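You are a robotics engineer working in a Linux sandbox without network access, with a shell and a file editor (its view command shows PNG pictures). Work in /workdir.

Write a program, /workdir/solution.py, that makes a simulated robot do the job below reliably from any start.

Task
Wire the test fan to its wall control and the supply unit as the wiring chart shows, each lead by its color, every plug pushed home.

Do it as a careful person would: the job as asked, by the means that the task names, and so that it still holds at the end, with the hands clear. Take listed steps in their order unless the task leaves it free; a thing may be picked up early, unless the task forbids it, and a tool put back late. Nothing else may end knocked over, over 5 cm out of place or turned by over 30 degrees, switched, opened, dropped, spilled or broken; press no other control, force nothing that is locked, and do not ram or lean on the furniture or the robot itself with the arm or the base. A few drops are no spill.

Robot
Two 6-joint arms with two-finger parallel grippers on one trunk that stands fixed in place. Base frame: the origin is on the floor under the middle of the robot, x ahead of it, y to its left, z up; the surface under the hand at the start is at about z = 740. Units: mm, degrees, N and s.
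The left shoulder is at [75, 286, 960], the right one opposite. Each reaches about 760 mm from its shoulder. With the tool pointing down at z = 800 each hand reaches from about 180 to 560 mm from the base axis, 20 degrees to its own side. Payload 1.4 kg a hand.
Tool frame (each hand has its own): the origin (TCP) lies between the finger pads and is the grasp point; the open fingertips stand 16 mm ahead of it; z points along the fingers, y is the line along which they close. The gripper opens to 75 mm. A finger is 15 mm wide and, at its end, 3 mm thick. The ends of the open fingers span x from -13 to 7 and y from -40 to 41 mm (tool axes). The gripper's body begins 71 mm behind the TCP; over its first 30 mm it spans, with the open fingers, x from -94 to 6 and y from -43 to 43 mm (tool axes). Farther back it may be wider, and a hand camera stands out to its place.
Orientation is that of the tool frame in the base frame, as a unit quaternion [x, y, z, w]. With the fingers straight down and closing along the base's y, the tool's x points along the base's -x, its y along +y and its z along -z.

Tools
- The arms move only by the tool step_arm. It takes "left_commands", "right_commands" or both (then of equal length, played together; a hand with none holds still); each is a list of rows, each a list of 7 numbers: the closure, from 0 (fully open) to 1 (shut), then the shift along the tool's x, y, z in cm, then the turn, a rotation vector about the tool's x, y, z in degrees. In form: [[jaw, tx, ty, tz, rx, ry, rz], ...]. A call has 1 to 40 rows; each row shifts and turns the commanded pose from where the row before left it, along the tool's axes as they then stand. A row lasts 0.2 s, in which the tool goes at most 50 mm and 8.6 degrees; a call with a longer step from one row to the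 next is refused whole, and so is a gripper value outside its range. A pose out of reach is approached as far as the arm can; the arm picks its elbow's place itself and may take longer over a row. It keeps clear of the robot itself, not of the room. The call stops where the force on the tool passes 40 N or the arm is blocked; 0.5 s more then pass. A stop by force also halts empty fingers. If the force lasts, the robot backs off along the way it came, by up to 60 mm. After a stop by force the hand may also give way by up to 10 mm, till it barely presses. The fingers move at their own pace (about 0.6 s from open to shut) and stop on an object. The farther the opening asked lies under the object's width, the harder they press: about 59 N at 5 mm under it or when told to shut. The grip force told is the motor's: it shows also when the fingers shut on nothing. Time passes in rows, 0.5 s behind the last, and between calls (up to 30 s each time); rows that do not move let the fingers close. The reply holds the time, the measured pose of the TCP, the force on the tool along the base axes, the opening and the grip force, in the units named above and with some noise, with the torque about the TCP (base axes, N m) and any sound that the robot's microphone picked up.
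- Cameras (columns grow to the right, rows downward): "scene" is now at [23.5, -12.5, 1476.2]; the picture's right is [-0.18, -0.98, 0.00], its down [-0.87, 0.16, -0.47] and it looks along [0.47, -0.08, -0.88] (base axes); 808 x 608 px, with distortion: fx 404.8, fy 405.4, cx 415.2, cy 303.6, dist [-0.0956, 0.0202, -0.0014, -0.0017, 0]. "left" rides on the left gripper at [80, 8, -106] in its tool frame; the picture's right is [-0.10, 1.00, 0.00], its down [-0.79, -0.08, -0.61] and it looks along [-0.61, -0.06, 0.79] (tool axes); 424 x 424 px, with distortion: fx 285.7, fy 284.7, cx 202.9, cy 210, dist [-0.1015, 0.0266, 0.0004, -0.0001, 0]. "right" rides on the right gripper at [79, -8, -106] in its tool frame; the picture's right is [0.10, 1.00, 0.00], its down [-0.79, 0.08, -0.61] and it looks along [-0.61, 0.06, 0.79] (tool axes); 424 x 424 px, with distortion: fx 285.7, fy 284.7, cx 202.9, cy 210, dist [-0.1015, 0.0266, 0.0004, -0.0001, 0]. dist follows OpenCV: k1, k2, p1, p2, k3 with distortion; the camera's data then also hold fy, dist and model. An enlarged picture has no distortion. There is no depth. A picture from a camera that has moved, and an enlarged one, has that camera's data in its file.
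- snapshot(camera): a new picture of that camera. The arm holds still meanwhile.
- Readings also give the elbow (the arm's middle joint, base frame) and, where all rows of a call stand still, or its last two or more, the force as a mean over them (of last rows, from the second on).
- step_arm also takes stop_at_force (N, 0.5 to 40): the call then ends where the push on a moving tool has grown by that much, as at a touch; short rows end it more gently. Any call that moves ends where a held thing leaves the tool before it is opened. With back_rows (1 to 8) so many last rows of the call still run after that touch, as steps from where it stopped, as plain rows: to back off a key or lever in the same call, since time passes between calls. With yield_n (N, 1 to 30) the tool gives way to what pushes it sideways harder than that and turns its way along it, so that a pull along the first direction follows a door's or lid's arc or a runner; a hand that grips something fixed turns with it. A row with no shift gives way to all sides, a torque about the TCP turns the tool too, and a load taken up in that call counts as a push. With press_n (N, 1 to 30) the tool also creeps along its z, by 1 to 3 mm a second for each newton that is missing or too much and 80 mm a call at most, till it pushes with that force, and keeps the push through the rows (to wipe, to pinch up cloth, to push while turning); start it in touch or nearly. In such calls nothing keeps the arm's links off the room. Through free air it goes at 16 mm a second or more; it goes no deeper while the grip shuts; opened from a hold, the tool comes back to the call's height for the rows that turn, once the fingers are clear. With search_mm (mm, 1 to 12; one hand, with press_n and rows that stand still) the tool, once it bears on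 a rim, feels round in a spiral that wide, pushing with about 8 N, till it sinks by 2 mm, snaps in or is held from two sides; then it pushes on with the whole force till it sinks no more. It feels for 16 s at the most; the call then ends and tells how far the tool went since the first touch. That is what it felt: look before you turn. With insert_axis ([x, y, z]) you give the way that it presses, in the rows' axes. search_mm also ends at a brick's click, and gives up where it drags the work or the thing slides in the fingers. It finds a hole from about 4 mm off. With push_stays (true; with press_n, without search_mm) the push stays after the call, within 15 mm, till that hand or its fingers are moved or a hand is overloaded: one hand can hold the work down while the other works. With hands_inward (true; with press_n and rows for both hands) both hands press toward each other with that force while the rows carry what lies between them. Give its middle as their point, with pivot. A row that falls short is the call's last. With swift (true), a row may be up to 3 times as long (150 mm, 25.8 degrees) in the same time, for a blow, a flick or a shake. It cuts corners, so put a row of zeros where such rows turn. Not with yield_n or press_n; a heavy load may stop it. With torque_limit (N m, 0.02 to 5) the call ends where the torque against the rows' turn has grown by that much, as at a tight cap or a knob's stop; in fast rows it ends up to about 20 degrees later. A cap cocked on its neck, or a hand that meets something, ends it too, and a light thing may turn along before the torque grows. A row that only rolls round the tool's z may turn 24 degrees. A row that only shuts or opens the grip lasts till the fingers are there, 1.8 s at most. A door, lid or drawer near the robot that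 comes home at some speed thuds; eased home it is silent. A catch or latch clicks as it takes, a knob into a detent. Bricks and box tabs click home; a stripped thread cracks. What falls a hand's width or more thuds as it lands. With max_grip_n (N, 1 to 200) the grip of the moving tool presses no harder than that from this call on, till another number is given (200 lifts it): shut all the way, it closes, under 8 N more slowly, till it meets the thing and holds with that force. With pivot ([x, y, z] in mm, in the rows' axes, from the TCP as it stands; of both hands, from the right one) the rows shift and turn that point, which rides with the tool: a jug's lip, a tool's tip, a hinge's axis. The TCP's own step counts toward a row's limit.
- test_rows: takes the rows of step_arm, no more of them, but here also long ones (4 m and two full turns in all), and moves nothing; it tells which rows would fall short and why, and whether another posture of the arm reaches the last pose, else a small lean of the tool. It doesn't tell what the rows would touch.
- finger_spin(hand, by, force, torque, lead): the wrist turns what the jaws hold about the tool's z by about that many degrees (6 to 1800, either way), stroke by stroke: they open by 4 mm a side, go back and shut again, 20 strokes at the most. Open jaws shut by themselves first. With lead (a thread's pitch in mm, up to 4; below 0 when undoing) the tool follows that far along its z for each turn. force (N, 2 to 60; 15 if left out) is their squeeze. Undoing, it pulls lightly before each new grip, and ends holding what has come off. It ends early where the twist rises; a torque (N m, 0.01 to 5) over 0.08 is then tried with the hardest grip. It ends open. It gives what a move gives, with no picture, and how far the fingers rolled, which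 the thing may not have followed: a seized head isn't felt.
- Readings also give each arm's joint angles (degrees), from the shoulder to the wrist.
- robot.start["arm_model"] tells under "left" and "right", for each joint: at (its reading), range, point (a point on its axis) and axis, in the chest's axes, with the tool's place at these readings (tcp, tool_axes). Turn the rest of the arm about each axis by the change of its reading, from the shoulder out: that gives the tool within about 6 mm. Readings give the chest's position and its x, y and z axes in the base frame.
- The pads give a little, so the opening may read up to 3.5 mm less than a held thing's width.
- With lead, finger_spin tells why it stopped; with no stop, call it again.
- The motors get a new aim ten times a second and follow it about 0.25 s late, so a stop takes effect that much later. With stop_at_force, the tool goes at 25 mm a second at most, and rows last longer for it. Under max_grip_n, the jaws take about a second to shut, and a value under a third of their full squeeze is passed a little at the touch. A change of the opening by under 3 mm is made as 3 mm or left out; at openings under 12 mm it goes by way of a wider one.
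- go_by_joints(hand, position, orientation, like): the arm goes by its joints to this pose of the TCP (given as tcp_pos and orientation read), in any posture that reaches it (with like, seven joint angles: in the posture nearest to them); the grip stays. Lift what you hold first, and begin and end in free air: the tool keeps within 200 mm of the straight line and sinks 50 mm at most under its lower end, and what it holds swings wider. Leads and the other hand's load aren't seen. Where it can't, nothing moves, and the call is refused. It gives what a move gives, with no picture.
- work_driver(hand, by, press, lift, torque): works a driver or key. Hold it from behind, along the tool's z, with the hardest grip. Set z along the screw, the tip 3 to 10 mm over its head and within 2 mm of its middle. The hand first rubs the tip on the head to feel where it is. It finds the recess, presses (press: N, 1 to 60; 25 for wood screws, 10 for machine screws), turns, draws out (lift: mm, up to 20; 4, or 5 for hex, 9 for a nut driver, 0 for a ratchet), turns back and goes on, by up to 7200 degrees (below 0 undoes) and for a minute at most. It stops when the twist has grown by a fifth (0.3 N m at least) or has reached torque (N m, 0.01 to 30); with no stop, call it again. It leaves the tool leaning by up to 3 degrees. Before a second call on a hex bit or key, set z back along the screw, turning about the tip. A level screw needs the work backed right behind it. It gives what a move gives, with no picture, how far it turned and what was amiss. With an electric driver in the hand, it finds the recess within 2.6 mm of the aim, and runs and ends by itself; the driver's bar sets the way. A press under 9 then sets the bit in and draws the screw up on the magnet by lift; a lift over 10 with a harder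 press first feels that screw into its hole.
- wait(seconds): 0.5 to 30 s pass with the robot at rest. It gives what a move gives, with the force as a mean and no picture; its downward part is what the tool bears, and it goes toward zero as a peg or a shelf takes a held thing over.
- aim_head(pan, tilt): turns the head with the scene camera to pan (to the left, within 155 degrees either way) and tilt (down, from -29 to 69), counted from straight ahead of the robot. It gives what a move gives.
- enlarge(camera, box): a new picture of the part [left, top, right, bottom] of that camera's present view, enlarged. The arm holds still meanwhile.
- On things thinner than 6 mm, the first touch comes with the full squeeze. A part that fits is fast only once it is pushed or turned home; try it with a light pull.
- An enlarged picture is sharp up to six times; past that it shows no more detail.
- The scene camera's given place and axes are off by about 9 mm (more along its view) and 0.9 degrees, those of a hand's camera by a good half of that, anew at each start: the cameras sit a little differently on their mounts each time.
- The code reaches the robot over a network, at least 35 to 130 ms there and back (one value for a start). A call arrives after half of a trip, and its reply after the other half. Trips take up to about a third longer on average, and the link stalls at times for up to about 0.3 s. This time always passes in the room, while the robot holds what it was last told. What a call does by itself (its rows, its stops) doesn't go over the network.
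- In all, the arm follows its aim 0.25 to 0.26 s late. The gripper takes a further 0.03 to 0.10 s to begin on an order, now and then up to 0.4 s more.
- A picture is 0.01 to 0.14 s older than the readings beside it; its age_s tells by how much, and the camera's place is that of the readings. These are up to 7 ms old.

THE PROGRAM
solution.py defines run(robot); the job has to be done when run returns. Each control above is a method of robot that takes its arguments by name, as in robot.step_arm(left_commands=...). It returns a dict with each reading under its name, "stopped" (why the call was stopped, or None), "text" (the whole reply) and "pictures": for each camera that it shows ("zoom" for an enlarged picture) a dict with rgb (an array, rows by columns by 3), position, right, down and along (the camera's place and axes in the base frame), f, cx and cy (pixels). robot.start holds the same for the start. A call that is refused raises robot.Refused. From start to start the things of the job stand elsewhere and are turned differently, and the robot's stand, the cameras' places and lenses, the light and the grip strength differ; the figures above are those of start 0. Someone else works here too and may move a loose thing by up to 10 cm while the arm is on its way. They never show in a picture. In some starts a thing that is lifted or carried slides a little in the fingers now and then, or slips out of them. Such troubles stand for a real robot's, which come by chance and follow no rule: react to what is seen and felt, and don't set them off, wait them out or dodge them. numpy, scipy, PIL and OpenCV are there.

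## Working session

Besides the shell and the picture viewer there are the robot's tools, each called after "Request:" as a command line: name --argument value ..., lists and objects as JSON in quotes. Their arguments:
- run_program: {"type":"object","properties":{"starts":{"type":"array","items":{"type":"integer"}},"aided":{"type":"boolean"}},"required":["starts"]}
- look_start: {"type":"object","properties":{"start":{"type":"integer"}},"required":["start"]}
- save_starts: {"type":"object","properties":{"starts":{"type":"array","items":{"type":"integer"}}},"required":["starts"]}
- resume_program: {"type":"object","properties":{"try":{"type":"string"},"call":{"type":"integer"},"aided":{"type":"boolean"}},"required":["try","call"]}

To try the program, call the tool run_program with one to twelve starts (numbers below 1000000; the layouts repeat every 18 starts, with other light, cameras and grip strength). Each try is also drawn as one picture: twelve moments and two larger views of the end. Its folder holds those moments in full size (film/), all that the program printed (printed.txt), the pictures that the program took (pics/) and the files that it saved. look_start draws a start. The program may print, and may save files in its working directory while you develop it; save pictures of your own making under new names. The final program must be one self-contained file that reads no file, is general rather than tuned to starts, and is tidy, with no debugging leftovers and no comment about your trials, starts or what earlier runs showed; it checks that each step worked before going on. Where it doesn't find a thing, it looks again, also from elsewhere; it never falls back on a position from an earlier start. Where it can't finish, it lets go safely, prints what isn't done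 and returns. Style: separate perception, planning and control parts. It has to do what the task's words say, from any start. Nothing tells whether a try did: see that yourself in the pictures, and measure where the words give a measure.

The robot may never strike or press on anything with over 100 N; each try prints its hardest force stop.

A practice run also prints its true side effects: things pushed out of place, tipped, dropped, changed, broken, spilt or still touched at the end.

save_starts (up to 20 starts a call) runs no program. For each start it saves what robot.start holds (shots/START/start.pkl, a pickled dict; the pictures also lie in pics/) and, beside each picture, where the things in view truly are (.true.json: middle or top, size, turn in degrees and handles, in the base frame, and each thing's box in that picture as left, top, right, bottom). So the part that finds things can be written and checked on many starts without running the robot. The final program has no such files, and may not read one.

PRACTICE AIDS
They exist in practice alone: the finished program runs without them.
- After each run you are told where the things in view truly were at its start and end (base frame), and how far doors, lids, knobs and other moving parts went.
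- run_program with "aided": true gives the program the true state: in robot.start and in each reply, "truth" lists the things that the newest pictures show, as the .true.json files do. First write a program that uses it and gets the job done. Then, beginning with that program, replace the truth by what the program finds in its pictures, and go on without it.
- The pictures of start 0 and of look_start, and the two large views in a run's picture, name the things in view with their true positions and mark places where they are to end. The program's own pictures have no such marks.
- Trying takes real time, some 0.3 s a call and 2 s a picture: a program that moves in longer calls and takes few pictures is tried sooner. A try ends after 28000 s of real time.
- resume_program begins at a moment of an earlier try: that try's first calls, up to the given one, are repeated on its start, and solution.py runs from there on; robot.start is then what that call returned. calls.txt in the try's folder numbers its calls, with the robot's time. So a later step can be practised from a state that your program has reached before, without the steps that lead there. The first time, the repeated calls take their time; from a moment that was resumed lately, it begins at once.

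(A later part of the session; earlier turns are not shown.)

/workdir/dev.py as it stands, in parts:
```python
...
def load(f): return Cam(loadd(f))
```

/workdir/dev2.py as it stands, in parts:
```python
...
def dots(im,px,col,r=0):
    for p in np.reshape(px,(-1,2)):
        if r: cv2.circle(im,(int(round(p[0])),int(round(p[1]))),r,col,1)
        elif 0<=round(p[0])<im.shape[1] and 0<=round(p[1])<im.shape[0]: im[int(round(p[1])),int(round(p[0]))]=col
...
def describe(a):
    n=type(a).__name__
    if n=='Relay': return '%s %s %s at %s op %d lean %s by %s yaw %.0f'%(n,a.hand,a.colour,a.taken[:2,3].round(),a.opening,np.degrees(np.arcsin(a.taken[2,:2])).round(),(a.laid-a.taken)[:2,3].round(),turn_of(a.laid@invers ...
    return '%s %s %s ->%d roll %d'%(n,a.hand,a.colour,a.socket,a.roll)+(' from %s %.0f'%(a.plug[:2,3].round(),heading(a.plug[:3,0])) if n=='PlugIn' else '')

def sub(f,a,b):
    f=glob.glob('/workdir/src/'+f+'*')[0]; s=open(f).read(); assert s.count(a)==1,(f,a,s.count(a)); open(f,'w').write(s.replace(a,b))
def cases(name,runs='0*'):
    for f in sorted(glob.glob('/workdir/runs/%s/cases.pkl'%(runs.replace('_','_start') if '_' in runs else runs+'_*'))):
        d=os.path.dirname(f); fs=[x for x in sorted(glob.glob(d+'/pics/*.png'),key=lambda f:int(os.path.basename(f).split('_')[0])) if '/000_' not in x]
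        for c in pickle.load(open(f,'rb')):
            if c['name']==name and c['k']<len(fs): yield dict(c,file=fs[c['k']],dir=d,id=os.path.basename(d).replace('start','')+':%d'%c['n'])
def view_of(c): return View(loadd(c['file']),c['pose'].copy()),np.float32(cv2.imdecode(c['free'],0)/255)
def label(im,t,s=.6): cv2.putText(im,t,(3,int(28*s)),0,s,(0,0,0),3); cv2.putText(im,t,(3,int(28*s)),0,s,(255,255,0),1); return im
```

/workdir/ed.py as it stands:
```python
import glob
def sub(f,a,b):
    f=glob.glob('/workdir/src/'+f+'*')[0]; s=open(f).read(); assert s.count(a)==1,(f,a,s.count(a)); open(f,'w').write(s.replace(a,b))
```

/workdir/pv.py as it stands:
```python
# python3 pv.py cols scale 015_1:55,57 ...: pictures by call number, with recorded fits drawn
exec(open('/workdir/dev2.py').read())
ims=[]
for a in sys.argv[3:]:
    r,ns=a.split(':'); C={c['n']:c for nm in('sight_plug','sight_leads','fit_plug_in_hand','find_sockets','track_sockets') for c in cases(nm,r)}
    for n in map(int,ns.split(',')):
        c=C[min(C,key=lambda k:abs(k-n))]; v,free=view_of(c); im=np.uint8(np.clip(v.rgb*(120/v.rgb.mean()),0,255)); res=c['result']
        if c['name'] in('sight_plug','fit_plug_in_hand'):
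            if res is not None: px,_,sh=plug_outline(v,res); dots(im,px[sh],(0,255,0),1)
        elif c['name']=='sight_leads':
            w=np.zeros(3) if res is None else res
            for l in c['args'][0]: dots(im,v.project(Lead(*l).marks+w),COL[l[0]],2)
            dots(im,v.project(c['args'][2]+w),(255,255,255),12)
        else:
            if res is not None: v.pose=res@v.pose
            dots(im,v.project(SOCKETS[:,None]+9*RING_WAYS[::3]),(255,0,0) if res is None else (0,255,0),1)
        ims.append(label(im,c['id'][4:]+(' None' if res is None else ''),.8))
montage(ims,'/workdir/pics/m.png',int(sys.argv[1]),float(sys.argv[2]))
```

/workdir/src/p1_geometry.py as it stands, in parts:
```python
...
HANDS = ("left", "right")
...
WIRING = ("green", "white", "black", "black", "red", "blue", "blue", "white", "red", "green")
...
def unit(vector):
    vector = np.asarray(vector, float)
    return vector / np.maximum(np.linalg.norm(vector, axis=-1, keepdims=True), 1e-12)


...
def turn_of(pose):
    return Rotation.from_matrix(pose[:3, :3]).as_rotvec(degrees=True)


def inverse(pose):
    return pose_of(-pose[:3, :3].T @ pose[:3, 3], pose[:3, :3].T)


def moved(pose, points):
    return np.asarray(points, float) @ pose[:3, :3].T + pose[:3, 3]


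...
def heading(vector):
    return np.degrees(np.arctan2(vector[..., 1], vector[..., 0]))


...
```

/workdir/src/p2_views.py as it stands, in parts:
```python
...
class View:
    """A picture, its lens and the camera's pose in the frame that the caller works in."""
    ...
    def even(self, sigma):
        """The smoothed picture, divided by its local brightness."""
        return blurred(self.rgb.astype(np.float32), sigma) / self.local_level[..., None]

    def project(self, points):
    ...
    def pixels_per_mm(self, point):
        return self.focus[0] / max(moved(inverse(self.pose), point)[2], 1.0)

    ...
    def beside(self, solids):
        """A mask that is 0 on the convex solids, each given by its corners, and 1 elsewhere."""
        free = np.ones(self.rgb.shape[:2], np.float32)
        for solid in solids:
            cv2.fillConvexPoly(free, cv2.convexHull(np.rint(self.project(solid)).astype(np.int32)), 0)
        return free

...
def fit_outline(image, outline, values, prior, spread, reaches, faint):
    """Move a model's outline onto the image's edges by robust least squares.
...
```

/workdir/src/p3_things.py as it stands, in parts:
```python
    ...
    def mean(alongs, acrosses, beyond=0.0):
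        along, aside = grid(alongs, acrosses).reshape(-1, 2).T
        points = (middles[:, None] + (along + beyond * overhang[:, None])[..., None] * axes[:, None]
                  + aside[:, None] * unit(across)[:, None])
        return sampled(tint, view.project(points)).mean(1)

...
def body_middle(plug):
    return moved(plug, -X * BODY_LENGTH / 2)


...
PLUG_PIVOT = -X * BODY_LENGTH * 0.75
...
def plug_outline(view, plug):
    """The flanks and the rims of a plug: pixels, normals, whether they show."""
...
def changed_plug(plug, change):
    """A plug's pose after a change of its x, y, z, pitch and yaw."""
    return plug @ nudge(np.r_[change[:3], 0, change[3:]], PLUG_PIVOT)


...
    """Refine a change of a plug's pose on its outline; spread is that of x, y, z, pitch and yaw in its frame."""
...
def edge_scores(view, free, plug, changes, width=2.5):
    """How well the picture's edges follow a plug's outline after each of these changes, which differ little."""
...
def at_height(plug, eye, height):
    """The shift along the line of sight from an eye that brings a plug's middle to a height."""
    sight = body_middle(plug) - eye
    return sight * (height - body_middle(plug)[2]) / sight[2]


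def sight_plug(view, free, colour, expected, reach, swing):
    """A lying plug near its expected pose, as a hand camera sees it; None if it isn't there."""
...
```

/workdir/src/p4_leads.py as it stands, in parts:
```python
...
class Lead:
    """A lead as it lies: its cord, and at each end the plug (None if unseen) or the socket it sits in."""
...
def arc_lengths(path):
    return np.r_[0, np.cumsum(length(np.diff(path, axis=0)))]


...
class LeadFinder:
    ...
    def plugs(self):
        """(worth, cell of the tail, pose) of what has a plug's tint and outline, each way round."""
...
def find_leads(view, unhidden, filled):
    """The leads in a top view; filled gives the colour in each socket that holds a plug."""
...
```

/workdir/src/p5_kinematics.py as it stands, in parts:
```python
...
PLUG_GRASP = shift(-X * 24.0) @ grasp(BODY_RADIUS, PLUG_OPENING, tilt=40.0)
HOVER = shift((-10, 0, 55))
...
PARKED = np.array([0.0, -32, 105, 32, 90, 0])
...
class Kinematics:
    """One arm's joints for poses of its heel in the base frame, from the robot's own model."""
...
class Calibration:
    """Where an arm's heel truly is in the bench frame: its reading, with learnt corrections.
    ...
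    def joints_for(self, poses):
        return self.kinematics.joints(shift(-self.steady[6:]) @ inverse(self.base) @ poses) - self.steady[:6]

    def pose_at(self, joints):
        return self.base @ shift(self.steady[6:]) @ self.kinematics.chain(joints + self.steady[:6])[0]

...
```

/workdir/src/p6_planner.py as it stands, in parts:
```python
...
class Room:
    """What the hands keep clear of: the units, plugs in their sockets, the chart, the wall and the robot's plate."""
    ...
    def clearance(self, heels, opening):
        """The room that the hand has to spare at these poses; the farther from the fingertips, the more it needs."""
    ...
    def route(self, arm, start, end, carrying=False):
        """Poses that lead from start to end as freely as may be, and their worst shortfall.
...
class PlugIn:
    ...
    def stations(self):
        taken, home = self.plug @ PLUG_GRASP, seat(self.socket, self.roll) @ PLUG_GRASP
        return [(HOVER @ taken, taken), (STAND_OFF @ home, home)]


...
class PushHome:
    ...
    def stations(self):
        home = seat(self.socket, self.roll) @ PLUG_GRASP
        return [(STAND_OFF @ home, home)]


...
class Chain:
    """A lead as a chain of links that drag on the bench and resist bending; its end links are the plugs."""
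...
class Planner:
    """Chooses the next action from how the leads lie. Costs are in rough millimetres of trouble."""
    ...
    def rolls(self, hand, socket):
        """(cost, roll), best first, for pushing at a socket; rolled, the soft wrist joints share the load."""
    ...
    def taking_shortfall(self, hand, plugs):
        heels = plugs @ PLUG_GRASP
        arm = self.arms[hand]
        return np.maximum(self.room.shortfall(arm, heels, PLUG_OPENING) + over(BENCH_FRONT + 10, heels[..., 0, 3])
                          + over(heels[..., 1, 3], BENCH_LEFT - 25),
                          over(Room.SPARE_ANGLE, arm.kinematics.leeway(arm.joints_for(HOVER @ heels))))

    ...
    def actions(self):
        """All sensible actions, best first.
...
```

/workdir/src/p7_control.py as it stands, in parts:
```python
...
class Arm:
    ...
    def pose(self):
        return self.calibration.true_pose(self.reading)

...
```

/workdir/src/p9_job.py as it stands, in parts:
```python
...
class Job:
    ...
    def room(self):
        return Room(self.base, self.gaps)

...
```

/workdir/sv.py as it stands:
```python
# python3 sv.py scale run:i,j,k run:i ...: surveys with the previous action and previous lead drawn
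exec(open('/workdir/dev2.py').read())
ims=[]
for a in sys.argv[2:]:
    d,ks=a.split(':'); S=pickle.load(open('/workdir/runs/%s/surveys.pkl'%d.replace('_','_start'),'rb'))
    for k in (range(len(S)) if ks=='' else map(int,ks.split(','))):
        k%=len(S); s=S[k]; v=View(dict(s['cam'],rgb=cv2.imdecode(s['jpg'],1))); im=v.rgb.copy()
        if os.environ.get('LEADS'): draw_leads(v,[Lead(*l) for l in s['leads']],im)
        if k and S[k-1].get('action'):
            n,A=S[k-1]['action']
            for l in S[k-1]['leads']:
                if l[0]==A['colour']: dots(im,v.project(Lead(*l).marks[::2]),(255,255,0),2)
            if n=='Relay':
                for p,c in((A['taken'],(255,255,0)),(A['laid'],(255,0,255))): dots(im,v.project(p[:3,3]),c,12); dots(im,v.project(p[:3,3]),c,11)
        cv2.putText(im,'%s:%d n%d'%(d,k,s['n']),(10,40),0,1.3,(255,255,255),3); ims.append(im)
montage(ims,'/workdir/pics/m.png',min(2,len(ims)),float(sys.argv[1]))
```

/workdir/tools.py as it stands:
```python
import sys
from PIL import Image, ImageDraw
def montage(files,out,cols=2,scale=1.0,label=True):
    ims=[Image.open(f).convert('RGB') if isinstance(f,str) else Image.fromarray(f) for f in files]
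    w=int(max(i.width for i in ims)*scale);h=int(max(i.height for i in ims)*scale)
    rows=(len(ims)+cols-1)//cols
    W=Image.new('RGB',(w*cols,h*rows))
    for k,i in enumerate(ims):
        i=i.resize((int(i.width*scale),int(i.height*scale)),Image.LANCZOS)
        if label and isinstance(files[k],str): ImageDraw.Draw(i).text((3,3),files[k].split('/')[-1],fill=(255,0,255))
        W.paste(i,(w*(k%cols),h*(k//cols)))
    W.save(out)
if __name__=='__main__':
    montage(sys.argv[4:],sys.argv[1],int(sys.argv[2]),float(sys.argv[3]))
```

View /workdir/pics/m.png

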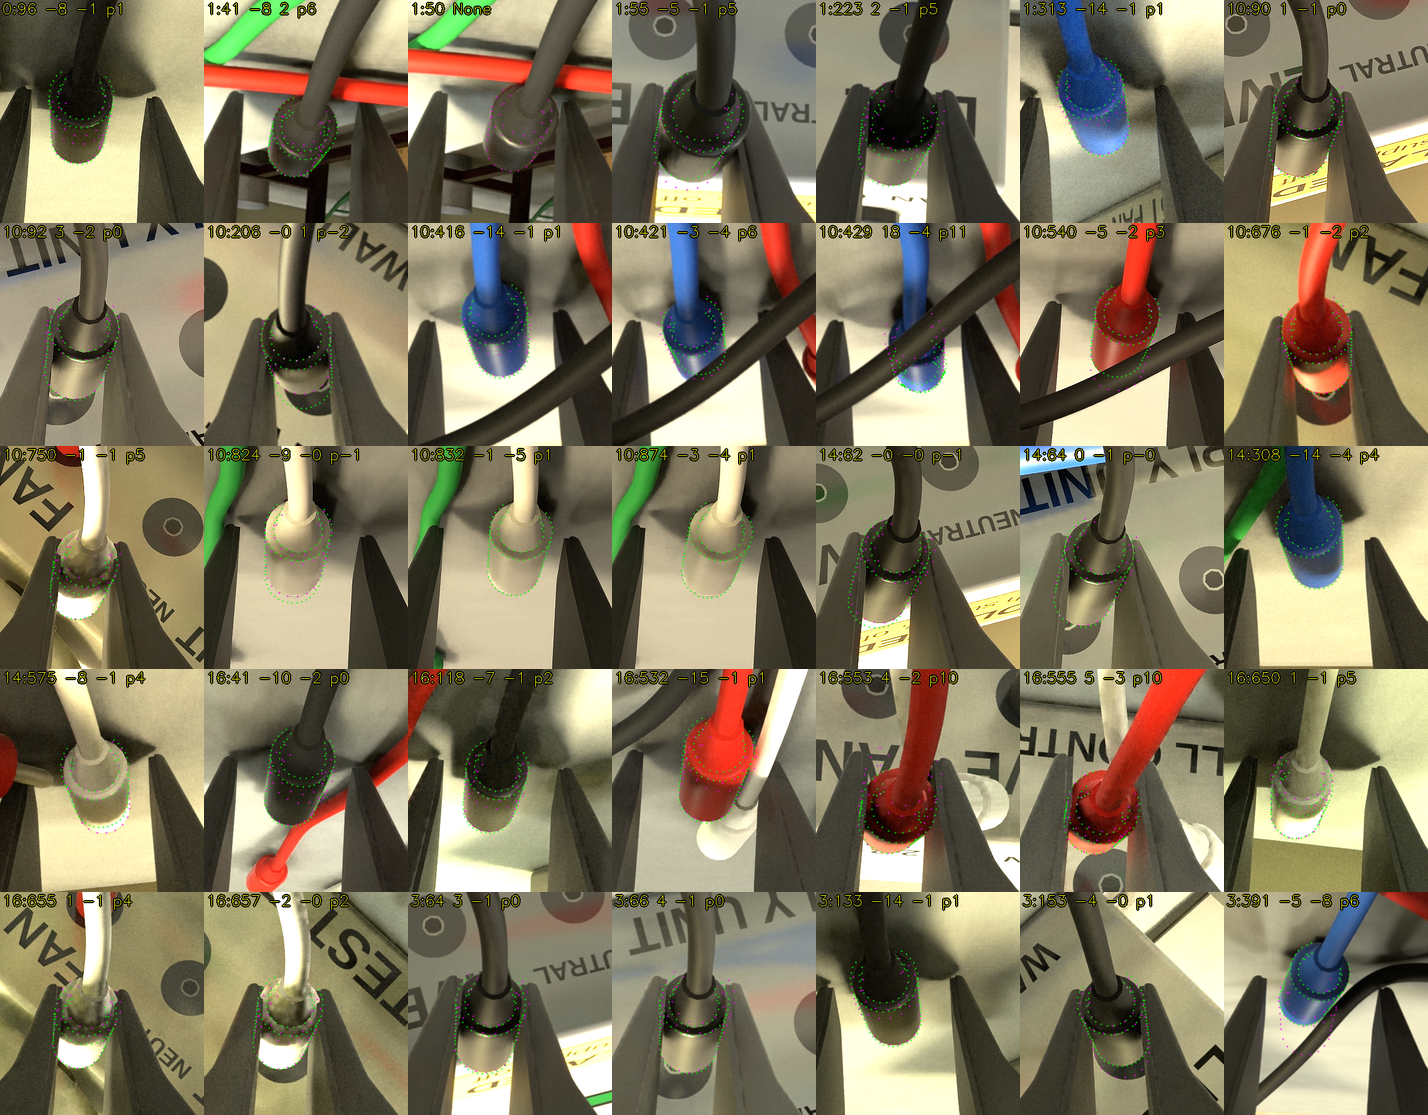

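```bash
cd /workdir && python3 - <<'EOF'
from ed import sub
sub('p3','''def locate_plug(view, free, expected, spread):
    """Search, from coarse to fine, for the outline of a plug within a spread of its expected pose: (pose, fit)."""
    sight = unit(PLUG_PIVOT - moved(inverse(expected), view.pose[:3, 3]))
''','''def locate_plug(looks, expected, spread):
    """Search, from coarse to fine, for a plug's outline within a spread of its expected pose: (pose, support).

    The looks are views from one place, each with its mask.
    """
    sight = unit(PLUG_PIVOT - moved(inverse(expected), looks[0][0].pose[:3, 3]))
''')
sub('p3','''scores = edge_scores(view, free, expected, changes, width) - 0.5''','''scores = sum(edge_scores(*look, expected, changes, width) for look in looks) - 0.5''')
sub('p3','''    return fit_plug(view, expected, spread, free, change)
''','''    fits = [fit_plug(*look, expected, spread, change) for look in looks]
    change = np.average([fit.values for fit in fits], 0, [fit.support ** 2 + 1e-6 for fit in fits])
    return changed_plug(expected, change), fits[-1].support
''')
sub('p3','def fit_plug(view, plug, spread, free, start):\n    """Refine a plug\'s pose on its outline;','def fit_plug(view, free, plug, spread, start):\n    """Refine a change of a plug\'s pose on its outline;')
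sub('p3','''    fit = fit_outline(view.even(max(0.7, 0.18 * scale)), outline, start, 0, spread,
                      [max(2.0, mm * scale) for mm in (0.7, 0.5, 0.4, 0.4)], 0.015)
    return changed_plug(plug, fit.values), fit
''','''    return fit_outline(view.even(max(0.7, 0.18 * scale)), outline, start, 0, spread,
                       [max(2.0, mm * scale) for mm in (0.5, 0.4, 0.4)], 0.015)
''')
sub('p3','''    plug, fit = locate_plug(view, free, rough, np.array([7, 1.5, 2, 2.5, 4]))
    if fit.support < 0.3 or score + fit.support < 0.85:''','''    plug, support = locate_plug([(view, free)], rough, (7, 1.5, 2, 2.5, 4))
    if support < 0.3 or score + support < 0.85:''')
sub('p3','''def fit_plug_in_hand(view, free, expected, spread):
    """The plug between the fingers; None if unsure.''','''def fit_plug_in_hand(looks, expected, spread):
    """The plug between the fingers, from looks in the heel frame; None if unsure.''')
sub('p3','''    plug, fit = locate_plug(view, free, expected, np.array(spread))
    slide = at_height(inverse(expected) @ plug, moved(inverse(expected), view.pose[:3, 3]), 0)''','''    plug, support = locate_plug(looks, expected, spread)
    slide = at_height(inverse(expected) @ plug, moved(inverse(expected), looks[0][0].pose[:3, 3]), 0)''')
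sub('p3','@ plug if fit.support > 0.4 else None','@ plug if support > 0.33 else None')
EOF
cat > exp/t_inhand2.py <<'EOF'
exec(open('/workdir/dev2.py').read())
C=pickle.load(open('exp/inhand015.pkl','rb'))
ims=[];D=[]
for a,b in zip(C,C[1:]):
    if a['args'][1]>1 or b['n']-a['n']!=2: continue
    L=[]
    for c in(a,b):
        v,free=view_of(c); v.pose=inverse(c['args'][0])@v.pose; L.append((v,free))
    sp=(8,.4,2,6,1)
    ps=[fit_plug_in_hand(l,np.eye(4),sp) for l in([L[0]],[L[1]],L)]+[inverse(b['args'][0])@b['result']]
    if any(p is None for p in ps): print('none',a['id'],[p is None for p in ps]); continue
    t=np.array([v.project(moved(p,X*14))[1] for p in ps])/v.pixels_per_mm(X*14); t-=t[2]
    D.append(np.r_[t,ps[2][0,3],turn_of(ps[2])[1]])
    if np.abs(t).max()>0.9:
        for v,_ in L:
            im=np.uint8(np.clip(v.rgb*(120/v.rgb.mean()),0,255))
            px,_,sh=plug_outline(v,ps[2]); dots(im,px[sh],(0,255,0),1)
            ims.append(label(im[80:350,110:320].copy(),a['id'][4:]+' %.0f %.0f %.0f'%tuple(t[[0,1,3]]),.6))
print(len(D),np.mean(D,0),np.std(D,0),len(ims))
montage(ims[:40],'pics/m.png',8,0.9)
EOF
python3 exp/t_inhand2.py
```

```text
63 [-0.19  0.38  0.   -0.18 -1.26  1.46] [0.49 1.34 0.   0.79 2.25 1.88] 22
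```

View /workdir/pics/m.png

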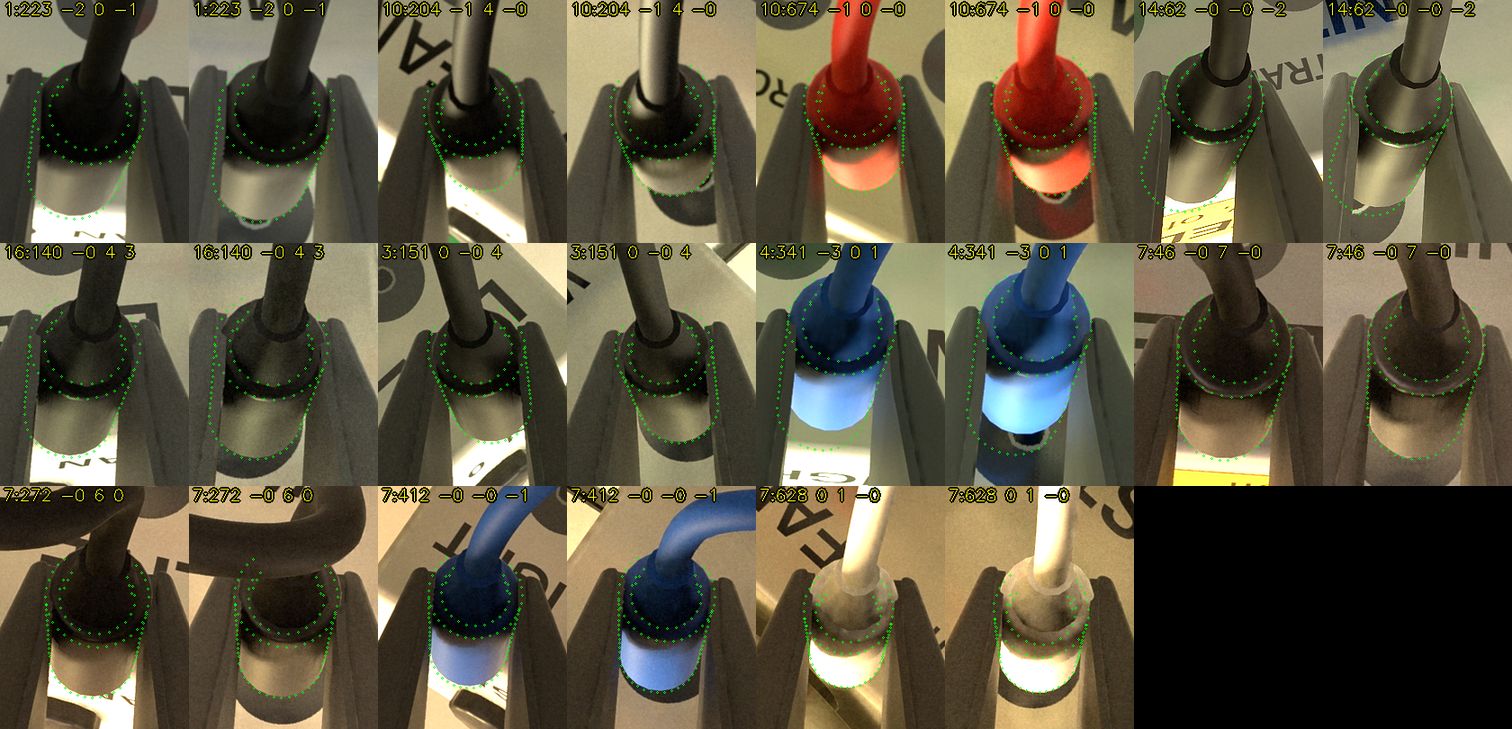

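```bash
cd /workdir && python3 - <<'EOF'
exec(open('/workdir/dev2.py').read())
C={c['id']:c for c in pickle.load(open('exp/inhand015.pkl','rb'))}
L=[]
for c in(C['015_4:341'],C['015_4:343']):
    v,free=view_of(c); v.pose=inverse(c['args'][0])@v.pose; L.append((v,free))
sp=(8,.4,2,6,1); ims=[]
for l in([L[0]],[L[1]],L):
    p,s=locate_plug(l,np.eye(4),sp); print(moved(p,PLUG_PIVOT)-PLUG_PIVOT,turn_of(p),s,[[edge_scores(*k,p,np.zeros((1,5)),w) for k in L] for w in(4,2.5)])
    for v,free in L:
        im=np.uint8(np.clip(v.rgb*(120/v.rgb.mean())*(0.7+0.3*free[...,None]),0,255)); px,_,sh=plug_outline(v,p); dots(im,px[sh],(0,255,0),1); ims.append(im[80:350,110:320])
montage(ims,'pics/m.png',6,1.2)
EOF
```

```text
[ 1.69 -0.16 -3.86] [0.   2.41 0.6 ] 0.49056603773584906 [[array([16.82], dtype=float32), array([18.9], dtype=float32)], [array([15.81], dtype=float32), array([15.6], dtype=float32)]]
[ 5.08  0.12 -4.18] [ 0.   -2.48  0.73] 0.6415094339622641 [[array([16.98], dtype=float32), array([19.77], dtype=float32)], [array([16.87], dtype=float32), array([20.26], dtype=float32)]]
[ 5.72  0.21 -4.4 ] [ 0.   -2.41  0.84] 0.6226415094339622 [[array([16.9], dtype=float32), array([19.37], dtype=float32)], [array([16.63], dtype=float32), array([19.74], dtype=float32)]]
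```

View /workdir/pics/m.png

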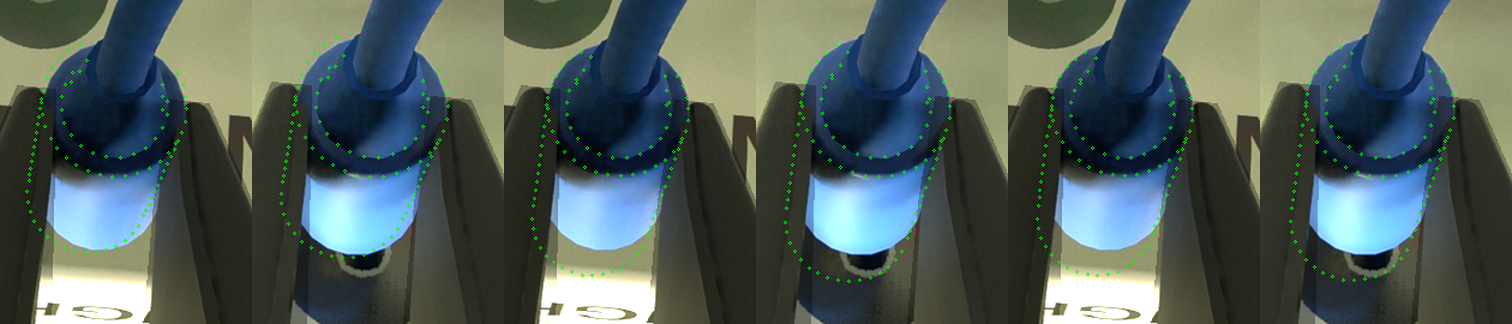

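```bash
cd /workdir && python3 - <<'EOF'
from ed import sub
sub('p3','(((8, 0.7, 0.7, 2, 4), 4), ((2.5, 0.3, 0.3, 0.7, 1.5), 2.5))','(((8, 0.7, 0.7, 2, 3), 4), ((2.5, 0.3, 0.3, 0.7, 1), 2.5))')
EOF
sed -i 's/sp=(8,.4,2,6,1)/sp=(8,.5,2.5,6,1.5)/' exp/t_inhand2.py
cat > exp/t_sight.py <<'EOF'
exec(open('/workdir/dev2.py').read())
ims=[];D=[];t0=time.time()
_lp=locate_plug; _sp=search_plug; info={}
def locate_plug(*a): r=_lp(*a); info['sup']=r[1]; info['p']=r[0]; return r
def search_plug(*a): r=_sp(*a); info['score']=r[0]; info['rough']=r[1]; return r
C=list(cases('sight_plug',sys.argv[1]))
for c in C:
    v,free=view_of(c); r=c['result']; e=c['args'][1]
    if c['args'][2]<20: continue
    p=sight_plug(v,free,*c['args'])
    if p is not None: D.append(np.r_[moved(inverse(e),body_middle(p))[:2]+(15,0),turn_of(inverse(e)@p)[2],info['score'],info['sup']])
    if p is None or abs(D[-1][0])>12 or abs(D[-1][1])>10 or abs(D[-1][2])>7 or info['score']+info['sup']<1:
        im=np.uint8(np.clip(v.rgb*(120/v.rgb.mean()),0,255))
        px,_,sh=plug_outline(v,info['rough']); dots(im,px[sh][::2],(255,0,255),1)
        px,_,sh=plug_outline(v,info['p']); dots(im,px[sh],(0,255,0),1)
        ims.append(label(im,c['id'][4:]+' %s %.2f %.2f'%(c['args'][0],info['score'],info['sup'])+(' None' if p is None else ' %.0f %.0f %.0f'%tuple(D[-1][:3])),.75))
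print(len(D),(time.time()-t0)/len(D),np.mean(D,0),np.std(D,0),len(ims))
montage(ims[:24],'pics/m2.png',6,0.6)
EOF
(python3 exp/t_inhand2.py &  python3 exp/t_sight.py 015; wait)
```

```text
101 0.44688764657124436 [ 3.03 -0.4   1.05  0.94  0.79] [3.6  2.22 2.6  0.1  0.16] 4
none 015_1:55 [False, True, False, False]
62 [-0.22  0.35  0.   -0.21 -0.92  1.34] [0.7  1.31 0.   0.95 2.15 2.14] 18
```

View /workdir/pics/m2.png

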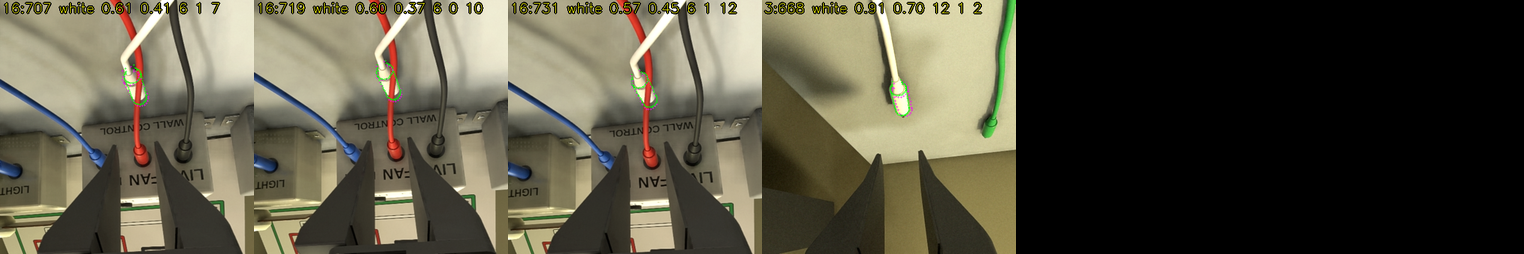

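```bash
cd /workdir && awk '/^== 310/,/^== 440/' runs/015_start4/printed.txt | cut -c1-110 | head -90; python3 pv.py 5 0.7 015_4:313,315,322,330,338
```

```text
== 310 t286 PlugIn right blue ->5 roll 0 from [-81. -89.] 46
   313 sight (array([ 4.6,  4.2, -4.4]), array([-1.,  1., -0.]))
   315 sight (array([ 0. , -0.1,  1.6]), array([-0.,  0.,  0.]))
   321 touch z -0.0 lag -9.5
   322 in hand [-6.6  2.7 -1.3] [-0.   2.4  0.7]
   329 touch z 3.4 lag -9.2
   330 in hand [-10.8  -3.2  -3.7] [-0.   8.5  0.3]
   335 touch z 4.0 lag -6.3
   336 in hand [-5.2 -0.9 -3.5] [0.  8.1 1.3]
   width 10.3
   337 learn 4 [ 1.1  0.1 -3.7] [0. 0. 0.]
   340 learn 0.5 [0.5 2.7 3.8] [ 0.4 -0.1  0.2]
   341 in hand [-11.    0.2  -1.9] [0.  4.2 0.6]
   343 in hand [10.9 -0.8 -1.8] [-0.   4.  -0.2]
    344 d 4.9 [-4.6  3.1] rear [-3.5  2.5] lag 2
    346 d 6.9 [-2.3  2.1] rear [-1.2  1. ] lag 1
    348 d 7.4 [-1.5 -0.3] rear [-0.3 -1.4] lag 2
    350 d 8.2 [-0.5 -0.8] rear [ 0.8 -2.1] lag 2
    352 d 9.9 [1.4 0.4] rear [ 2.6 -1.1] lag 2
    354 d 9.9 [ 1.3 -0.6] rear [ 2.4 -2. ] lag 3
    356 d 10.0 [ 1.4 -1.4] rear [ 2.3 -2.6] lag 6
     F [9. 0. 0.] 
    358 d 4.7 [ 1.6 -1.7] rear [ 1.6 -2.4] lag 44
     F [12.  -0.7  1.1] 
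    360 d 4.8 [ 1.6 -1.8] rear [ 1.7 -2.3] lag 61
     F [15.  -1.5  2.1] 
    362 d 4.7 [ 1.5 -1.9] rear [ 1.4 -2.3] lag 76
     F [18.  -2.2  3.1] 
    364 d 4.8 [ 1.5 -1.8] rear [ 1.3 -2.1] lag 90
     F [20.  -2.8  4.1] 
    366 d 4.8 [ 1.3 -1.7] rear [ 1.3 -2. ] lag 98
     F [22.  -3.3  4.9] 
    368 d 4.8 [ 1.2 -1.5] rear [ 1.1 -1.9] lag 107
     F [24.  -3.7  5. ] 
    370 d 5.0 [ 0.9 -1.3] rear [ 0.7 -1.8] lag 112
     F [26. -4.  5.] 
    372 d 4.9 [ 0.9 -1.3] rear [ 0.7 -1.7] lag 118
At socket 6: the right arm didn't get there: stopped in row 2 (right hand): the arm was blocked; the commanded
    376 d 3.9 [-5.  -1.5] rear [-5.2 -1.3] lag -1
   378 in hand [-10.3   0.2  -2.1] [-0.   4.7  0.5]
    379 d -20.5 [4.8 3.2] rear [3.8 5.2] lag -8
    381 d -15.4 [3.5 2.6] rear [3.  3.3] lag -10
    383 d -11.6 [1.  0.6] rear [0.7 0.5] lag -10
    385 d -9.7 [-0.9 -1.2] rear [-1.1 -1.5] lag -9
    387 d -8.6 [-0.4 -1.1] rear [-0.8 -1.5] lag -6
    389 d -8.3 [ 0.1 -2.8] rear [-0.5 -3. ] lag -4
    391 d -8.2 [ 0.2 -3.3] rear [-0.6 -3.1] lag -0
    393 d -8.1 [ 0.2 -4. ] rear [-0.8 -3.2] lag 3
    395 d -8.1 [ 0.2 -4.2] rear [-1.  -3.1] lag 6
    397 d -7.8 [ 0.2 -4.8] rear [-1.3 -3.2] lag 9
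     F [ 4.5 -0.   0.6] 
    399 d -0.6 [ 0.4 -3.3] rear [-0.  -3.7] lag 23
     F [ 4.5 -0.1  0.6] 
    401 d -0.7 [ 0.5 -2.9] rear [ 0.1 -3.5] lag 24
     F [ 4.5 -0.2  1.2] 
    403 d -0.6 [ 0.5 -2.7] rear [-0.  -3.2] lag 26
     F [ 4.5 -0.3  1.8] 
    405 d -0.4 [ 0.5 -2.2] rear [ 0.2 -2.8] lag 28
     F [ 4.5 -0.4  1.7] 
    407 d -0.4 [ 0.5 -2.1] rear [ 0.1 -2.7] lag 28
     F [ 4.5 -0.6  2.3] 
    409 d -0.3 [ 0.5 -2. ] rear [ 0.2 -2.8] lag 30
     F [ 4.5 -0.8  2.9] 
    411 d -0.2 [ 0.4 -1.6] rear [ 0.  -2.4] lag 31
     F [ 4.5 -0.9  3.5] 
    413 d 0.2 [ 0.5 -0.7] rear [ 0.2 -1.6] lag 34
     F [9. 0. 0.] 
    415 d 3.4 [0.4 1.6] rear [ 0.4 -0.1] lag 42
     F [12.  0.  0.] 
    417 d 3.7 [0.5 1.7] rear [ 0.1 -0. ] lag 58
     F [15.  0.  0.] 
    419 d 4.4 [0.5 2.2] rear [0.  0.1] lag 71
At socket 6: the pin isn't in the hole.
    422 d 3.7 [0.2 2.5] rear [-0.6  0.3] lag 2
At socket 6: no plug shows between the fingers.
    427 d 3.3 [-0.   8.5] rear [1.4 3.4] lag -0
With the blue lead: the blue plug doesn't go into its socket.
While withdrawing: the right arm didn't get there: stopped in row 2 (right hand): the force on the tool passed
-- 439 survey black:379SS blue:331S? red:419pp white:467p? green:599pp {}
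== 440 t380 Relay right blue at [ -74. -233.] op 17 lean [-15.   0.] by [-25. -40.] yaw -0
```

View /workdir/pics/m.png

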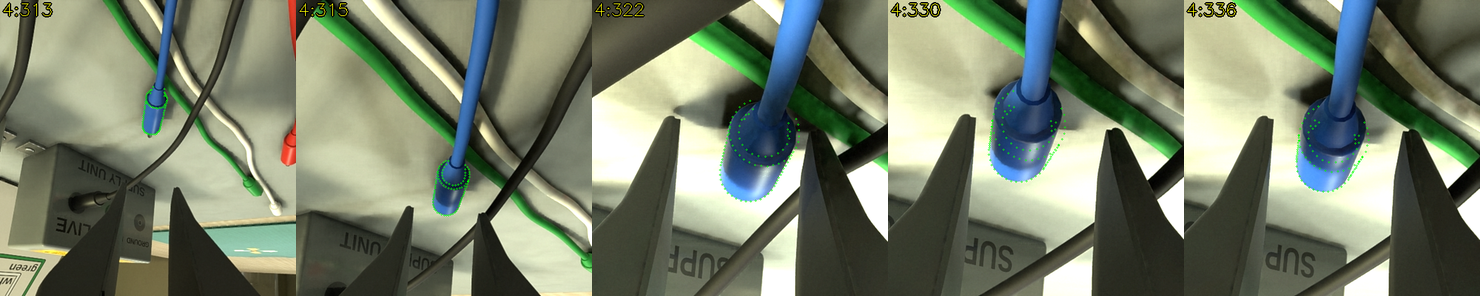

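```bash
cd /workdir && python3 - <<'EOF'
exec(open('/workdir/dev2.py').read())
D=pickle.load(open('exp/sock015.pkl','rb')); P=set()
for d in D:
    for T in d['truth']:
        for t in T:
            if 'test lead' in t['name']:
                for c in(np.array(t['corners']),np.array(t['corners'])[::-1]):
                    if c[0,2]==785:
                        for s,p in list(zip(arc_lengths(c),c))[1:-1]:
                            if s<arc_lengths(c)[-1]/2 or c[-1,2]!=785: P.add((int(s//20*20),int(p[2]-740),c[-1,2]==785,d['id'].split(':')[0]))
for s in range(0,300,20): print(s,sorted(p[1] for p in P if p[0]==s and not p[2]),sorted(p[1] for p in P if p[0]==s and p[2]))
EOF
LEADS=1 python3 sv.py 0.52 015_1:0,1,6,7 015_14:13,14 015_16:2,13
```

```text
0 [] []
20 [] []
40 [] []
60 [] []
80 [44, 44, 44, 44, 45, 45, 45, 45, 45] []
100 [44, 44, 45, 45, 45, 45] []
120 [] []
140 [] []
160 [] []
180 [26] []
200 [2, 3, 4, 6, 7, 8, 9, 9, 9, 10, 10, 13, 15, 16, 16, 17, 18, 24, 25, 44] []
220 [3, 5, 6, 7, 8, 9, 20, 22, 44, 44, 45, 45, 45, 45] []
240 [4, 5, 6, 6, 7, 7, 11] []
260 [6, 8] []
280 [] []
```

View /workdir/pics/m.png

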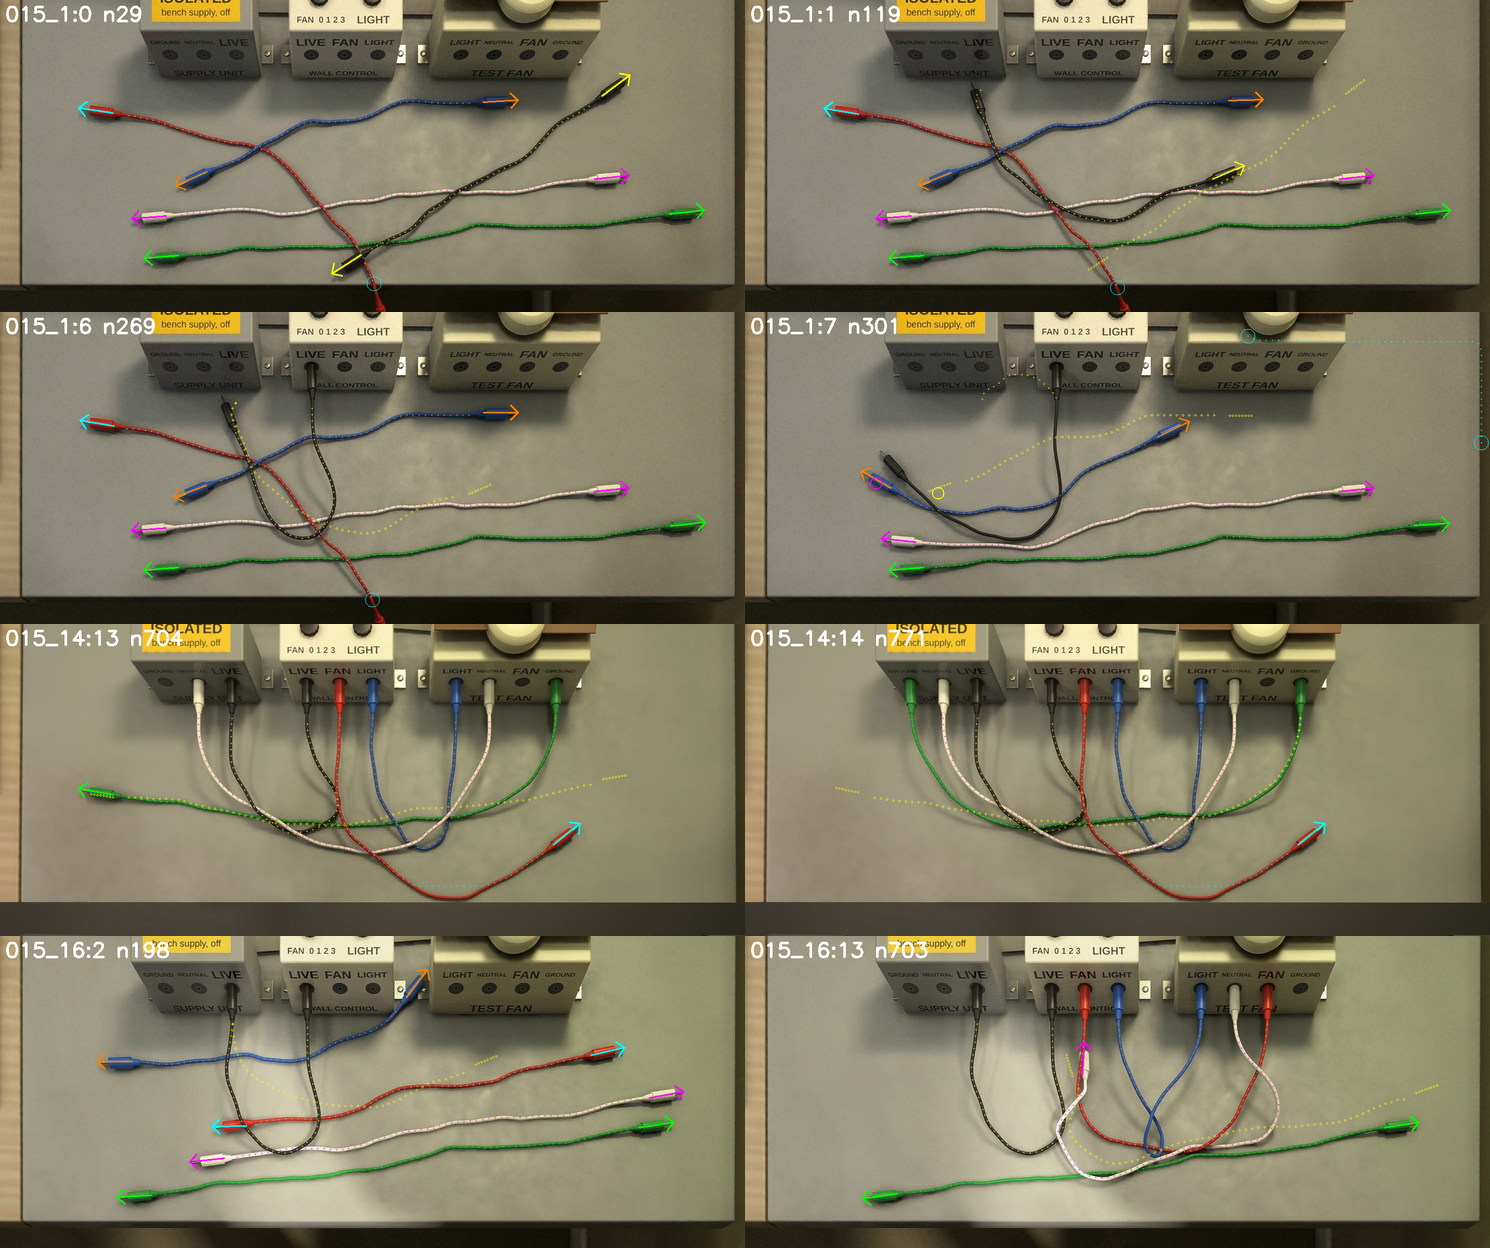

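```bash
cd /workdir && cat exp/t_plan.py && python3 - <<'EOF'
import pickle,re
from collections import Counter
import glob
for d in sorted(glob.glob('runs/015_*')):
    L=pickle.load(open(d+'/log.pkl','rb'))
    T=[(i,r['text']) for i,(n,k,r,_) in enumerate(L) if n=='test_rows' and 'fall short' in r['text']]
    print(d,len(T),[i for i,_ in T])
    if T: print('   ',T[-1][1][:330])
L=pickle.load(open('runs/015_start1/log.pkl','rb'))
print(re.findall(r'[^\n]*out of reach[^\n]*',L[-1][2]['text'])[0][:400], L[-1][2]['right_tcp_pos'],L[-1][2]['right_joint angles'],L[-1][2]['right_orientation'])
EOF
```

```text
# plays the whole job offline on the chain model
exec(open('/workdir/dev2.py').read())
E=pickle.load(open('/workdir/exp/ends013.pkl','rb'))
def relead(l,nodes,sockets):
    a=arc_lengths(nodes[1:-1]); cord=np.column_stack([np.interp(np.arange(0,a[-1],4),a,x) for x in nodes[1:-1].T])
    return Lead(l.colour,cord,tuple(Chain.plug(nodes,e) if sockets[e] is None and nodes[-e,0]>-270 else None for e in(0,1)),sockets)
for n in map(int,sys.argv[1:]) if sys.argv[1:] else E:
    b,Ls=E[n]; st=pickle.load(open(f'/workdir/shots/{n}/start.pkl','rb')); ib=inverse(b); b=inverse(level_pose((*ib[:2,3],740),heading(ib[:3,0])))
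    arms={h:Calibration(Kinematics(st,h)) for h in HANDS}
    for a in arms.values(): a.base=b
    leads=[Lead(*l) for l in Ls]; gaps={}; tried=Counter(); t=time.time(); print('==',n); line=''
    for step in range(24):
        if len(gaps)==10: break
        P=Planner(Room(b,gaps),arms,WIRING,leads,gaps,tried); A=next((a for a in P.actions() if P.whole_route(a)),None)
        if A is None: print('STUCK'); break
        i=COLOURS.index(A.colour); l=leads[i]; c=Chain(l); tried[A.colour]+=1
        if isinstance(A,Relay):
            tried[Relay,A.colour]+=1; link=length((c.nodes[1:]+c.nodes[:-1])/2-A.taken[:3,3]).argmin(); M=A.laid@inverse(A.taken); piv=c.middle(link)
            leads[i]=relead(l,c.dragged(link,(moved(M,piv)-piv)[None],turn_of(M)[2:]*.8)[0],l.sockets); print('  ',line,describe(A)[6:],'link',link,len(c.nodes)-2); line=''
        else:
            e=int(A.plug is l.plugs[1]); link=e*(len(c.nodes)-2); nodes=c.dragged(link,((SOCKETS[A.socket]+PLUG_TAIL/2-c.middle(link))*(1,1,0))[None],-heading(A.plug[None,:3,0]))[0]
            leads[i]=relead(l,nodes[::-1] if e else nodes,(A.socket,l.sockets[0])); gaps[A.socket]=0; line+='%s%d '%(A.hand[0],A.socket)
    print('  ',line,'%.0fs'%(time.time()-t))
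runs/015_start0 1 [10]
    left hand would fall short: row 25 (row 25: the arm can't take that pose from this posture; short by 9.0 mm and 1.0 degrees; no clear posture reaches the last pose from here; it does with the tool turned by [-11.0, -4.0, -10.0] degrees about the base axes)
runs/015_start1 0 []
runs/015_start10 0 []
runs/015_start14 0 []
runs/015_start16 0 []
runs/015_start3 0 []
runs/015_start4 2 [652, 653]
    right hand would fall short: row 25, 26, 27, 28, 29 (row 25: the arm would meet the robot's body; short by 8.0 mm and 3.0 degrees; another posture of the arm reaches the last pose)
runs/015_start7 0 []
right hand out of reach, approached as far as the arm can: row 1 (row 1: the arm would meet the robot's body; short by 13.0 mm and 0.0 degrees) [185.9, 5.8, 829.7] [66.8, 26.9, 0.0, 106.1, 43.8, 84.2, -16.1] [-0.662, 0.747, 0.058, 0.004]
```

```bash
cd /workdir && cat >> dev2.py <<'EOF'

def planner_at(name,refind=False):
    d,k=name.split(':'); d='/workdir/runs/'+d.replace('_','_start'); S=pickle.load(open(d+'/surveys.pkl','rb')); s=S[int(k)]
    p=s if 'base' in s else S[int(k)-1]; st=pickle.load(open(d+'/start.pkl','rb'))
    arms={h:Calibration(Kinematics(st,h)) for h in HANDS if p['steady'][h].any()}
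    for h,a in arms.items(): a.base=p['base']; a.steady=p['steady'][h]
    leads=[Lead(*l) for l in s['leads']]; gaps={x:0 for l in leads for x in l.sockets if x is not None}
    v=View(dict(s['cam'],rgb=cv2.imdecode(s['jpg'],1)))
    if refind: leads=find_leads(v,v.beside([]),{x:WIRING[x] for x in gaps})
    return Planner(Room(p['base'],gaps),arms,WIRING,leads,gaps,Counter()),v
EOF
python3 - <<'EOF'
exec(open('/workdir/dev2.py').read())
P,v=planner_at('015_14:14'); l=[l for l in P.leads if l.loose][0]; c=Chain(l)
print(inverse(P.room.base)[:3,3],heading(inverse(P.room.base)[:3,0]))
for h,a in P.arms.items():
    heel=l.plugs[1]@PLUG_GRASP
    print(h,P.taking_shortfall(h,l.plugs[1]),a.joints_for(heel),P.room.clearance(np.array([heel,HOVER@heel]),24),P.rolls(h,8),a.kinematics.limits.T)
for a in P.actions(): print(describe(a),[P.room.route(P.arms[a.hand],p,q,c)[1] for p,q,c in((P.arms[a.hand].pose_at(PARKED),a.stations[0][0],False),(a.stations[0][0],a.stations[1][0],True))])
EOF
LEADS=1 python3 sv.py 0.45 015_7:1,2,3,4,5,6
```

```text
[435.92 283.88 740.  ] -0.24532062166095725
left 0.0 [ 71.71  48.63  94.9   -5.26 102.19  17.26] [ 6.85 -8.81] [(np.float64(0.0), 0), (np.float64(1.6666666666666667), -10), (np.float64(3.3333333333333335), -20), (np.float64(5.0), -30), (np.float64(6.666666666666667), -40)] [[-148.  -88.   28.  -88.    2. -118.]
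 [ 173.  118.  175.   88.  178.  118.]]
right 0.0 [ 43.98  22.18 142.39  22.45 129.8   95.4 ] [ 6.85 -8.81] [(np.float64(6.666666666666667), -40), (np.float64(11.919546057733637), -30), (np.float64(17.534607834405715), -20), (np.float64(19.962816391151517), 40), (np.float64(20.9280101272507), -10), (np.float64(22.372143910743997), 0), (np.float64(24.61607713215028), 30), (np.float64(25.259782078072085), 10), (np.float64(26.12854584402683), 20)] [[-148.  -88.   28.  -88.    2. -118.]
 [ 173.  118.  175.   88.  178.  118.]]
PlugIn left red ->8 roll 0 from [-166. -501.] -51 [np.float64(8.80897279356433), np.float64(0.0)]
PlugIn left red ->8 roll -10 from [-166. -501.] -51 [np.float64(8.80897279356433), np.float64(0.0)]
PlugIn right red ->8 roll -40 from [-166. -501.] -51 [np.float64(8.80897279356433), np.float64(0.0)]
PlugIn right red ->8 roll -30 from [-166. -501.] -51 [np.float64(8.80897279356433), np.float64(0.0)]
```

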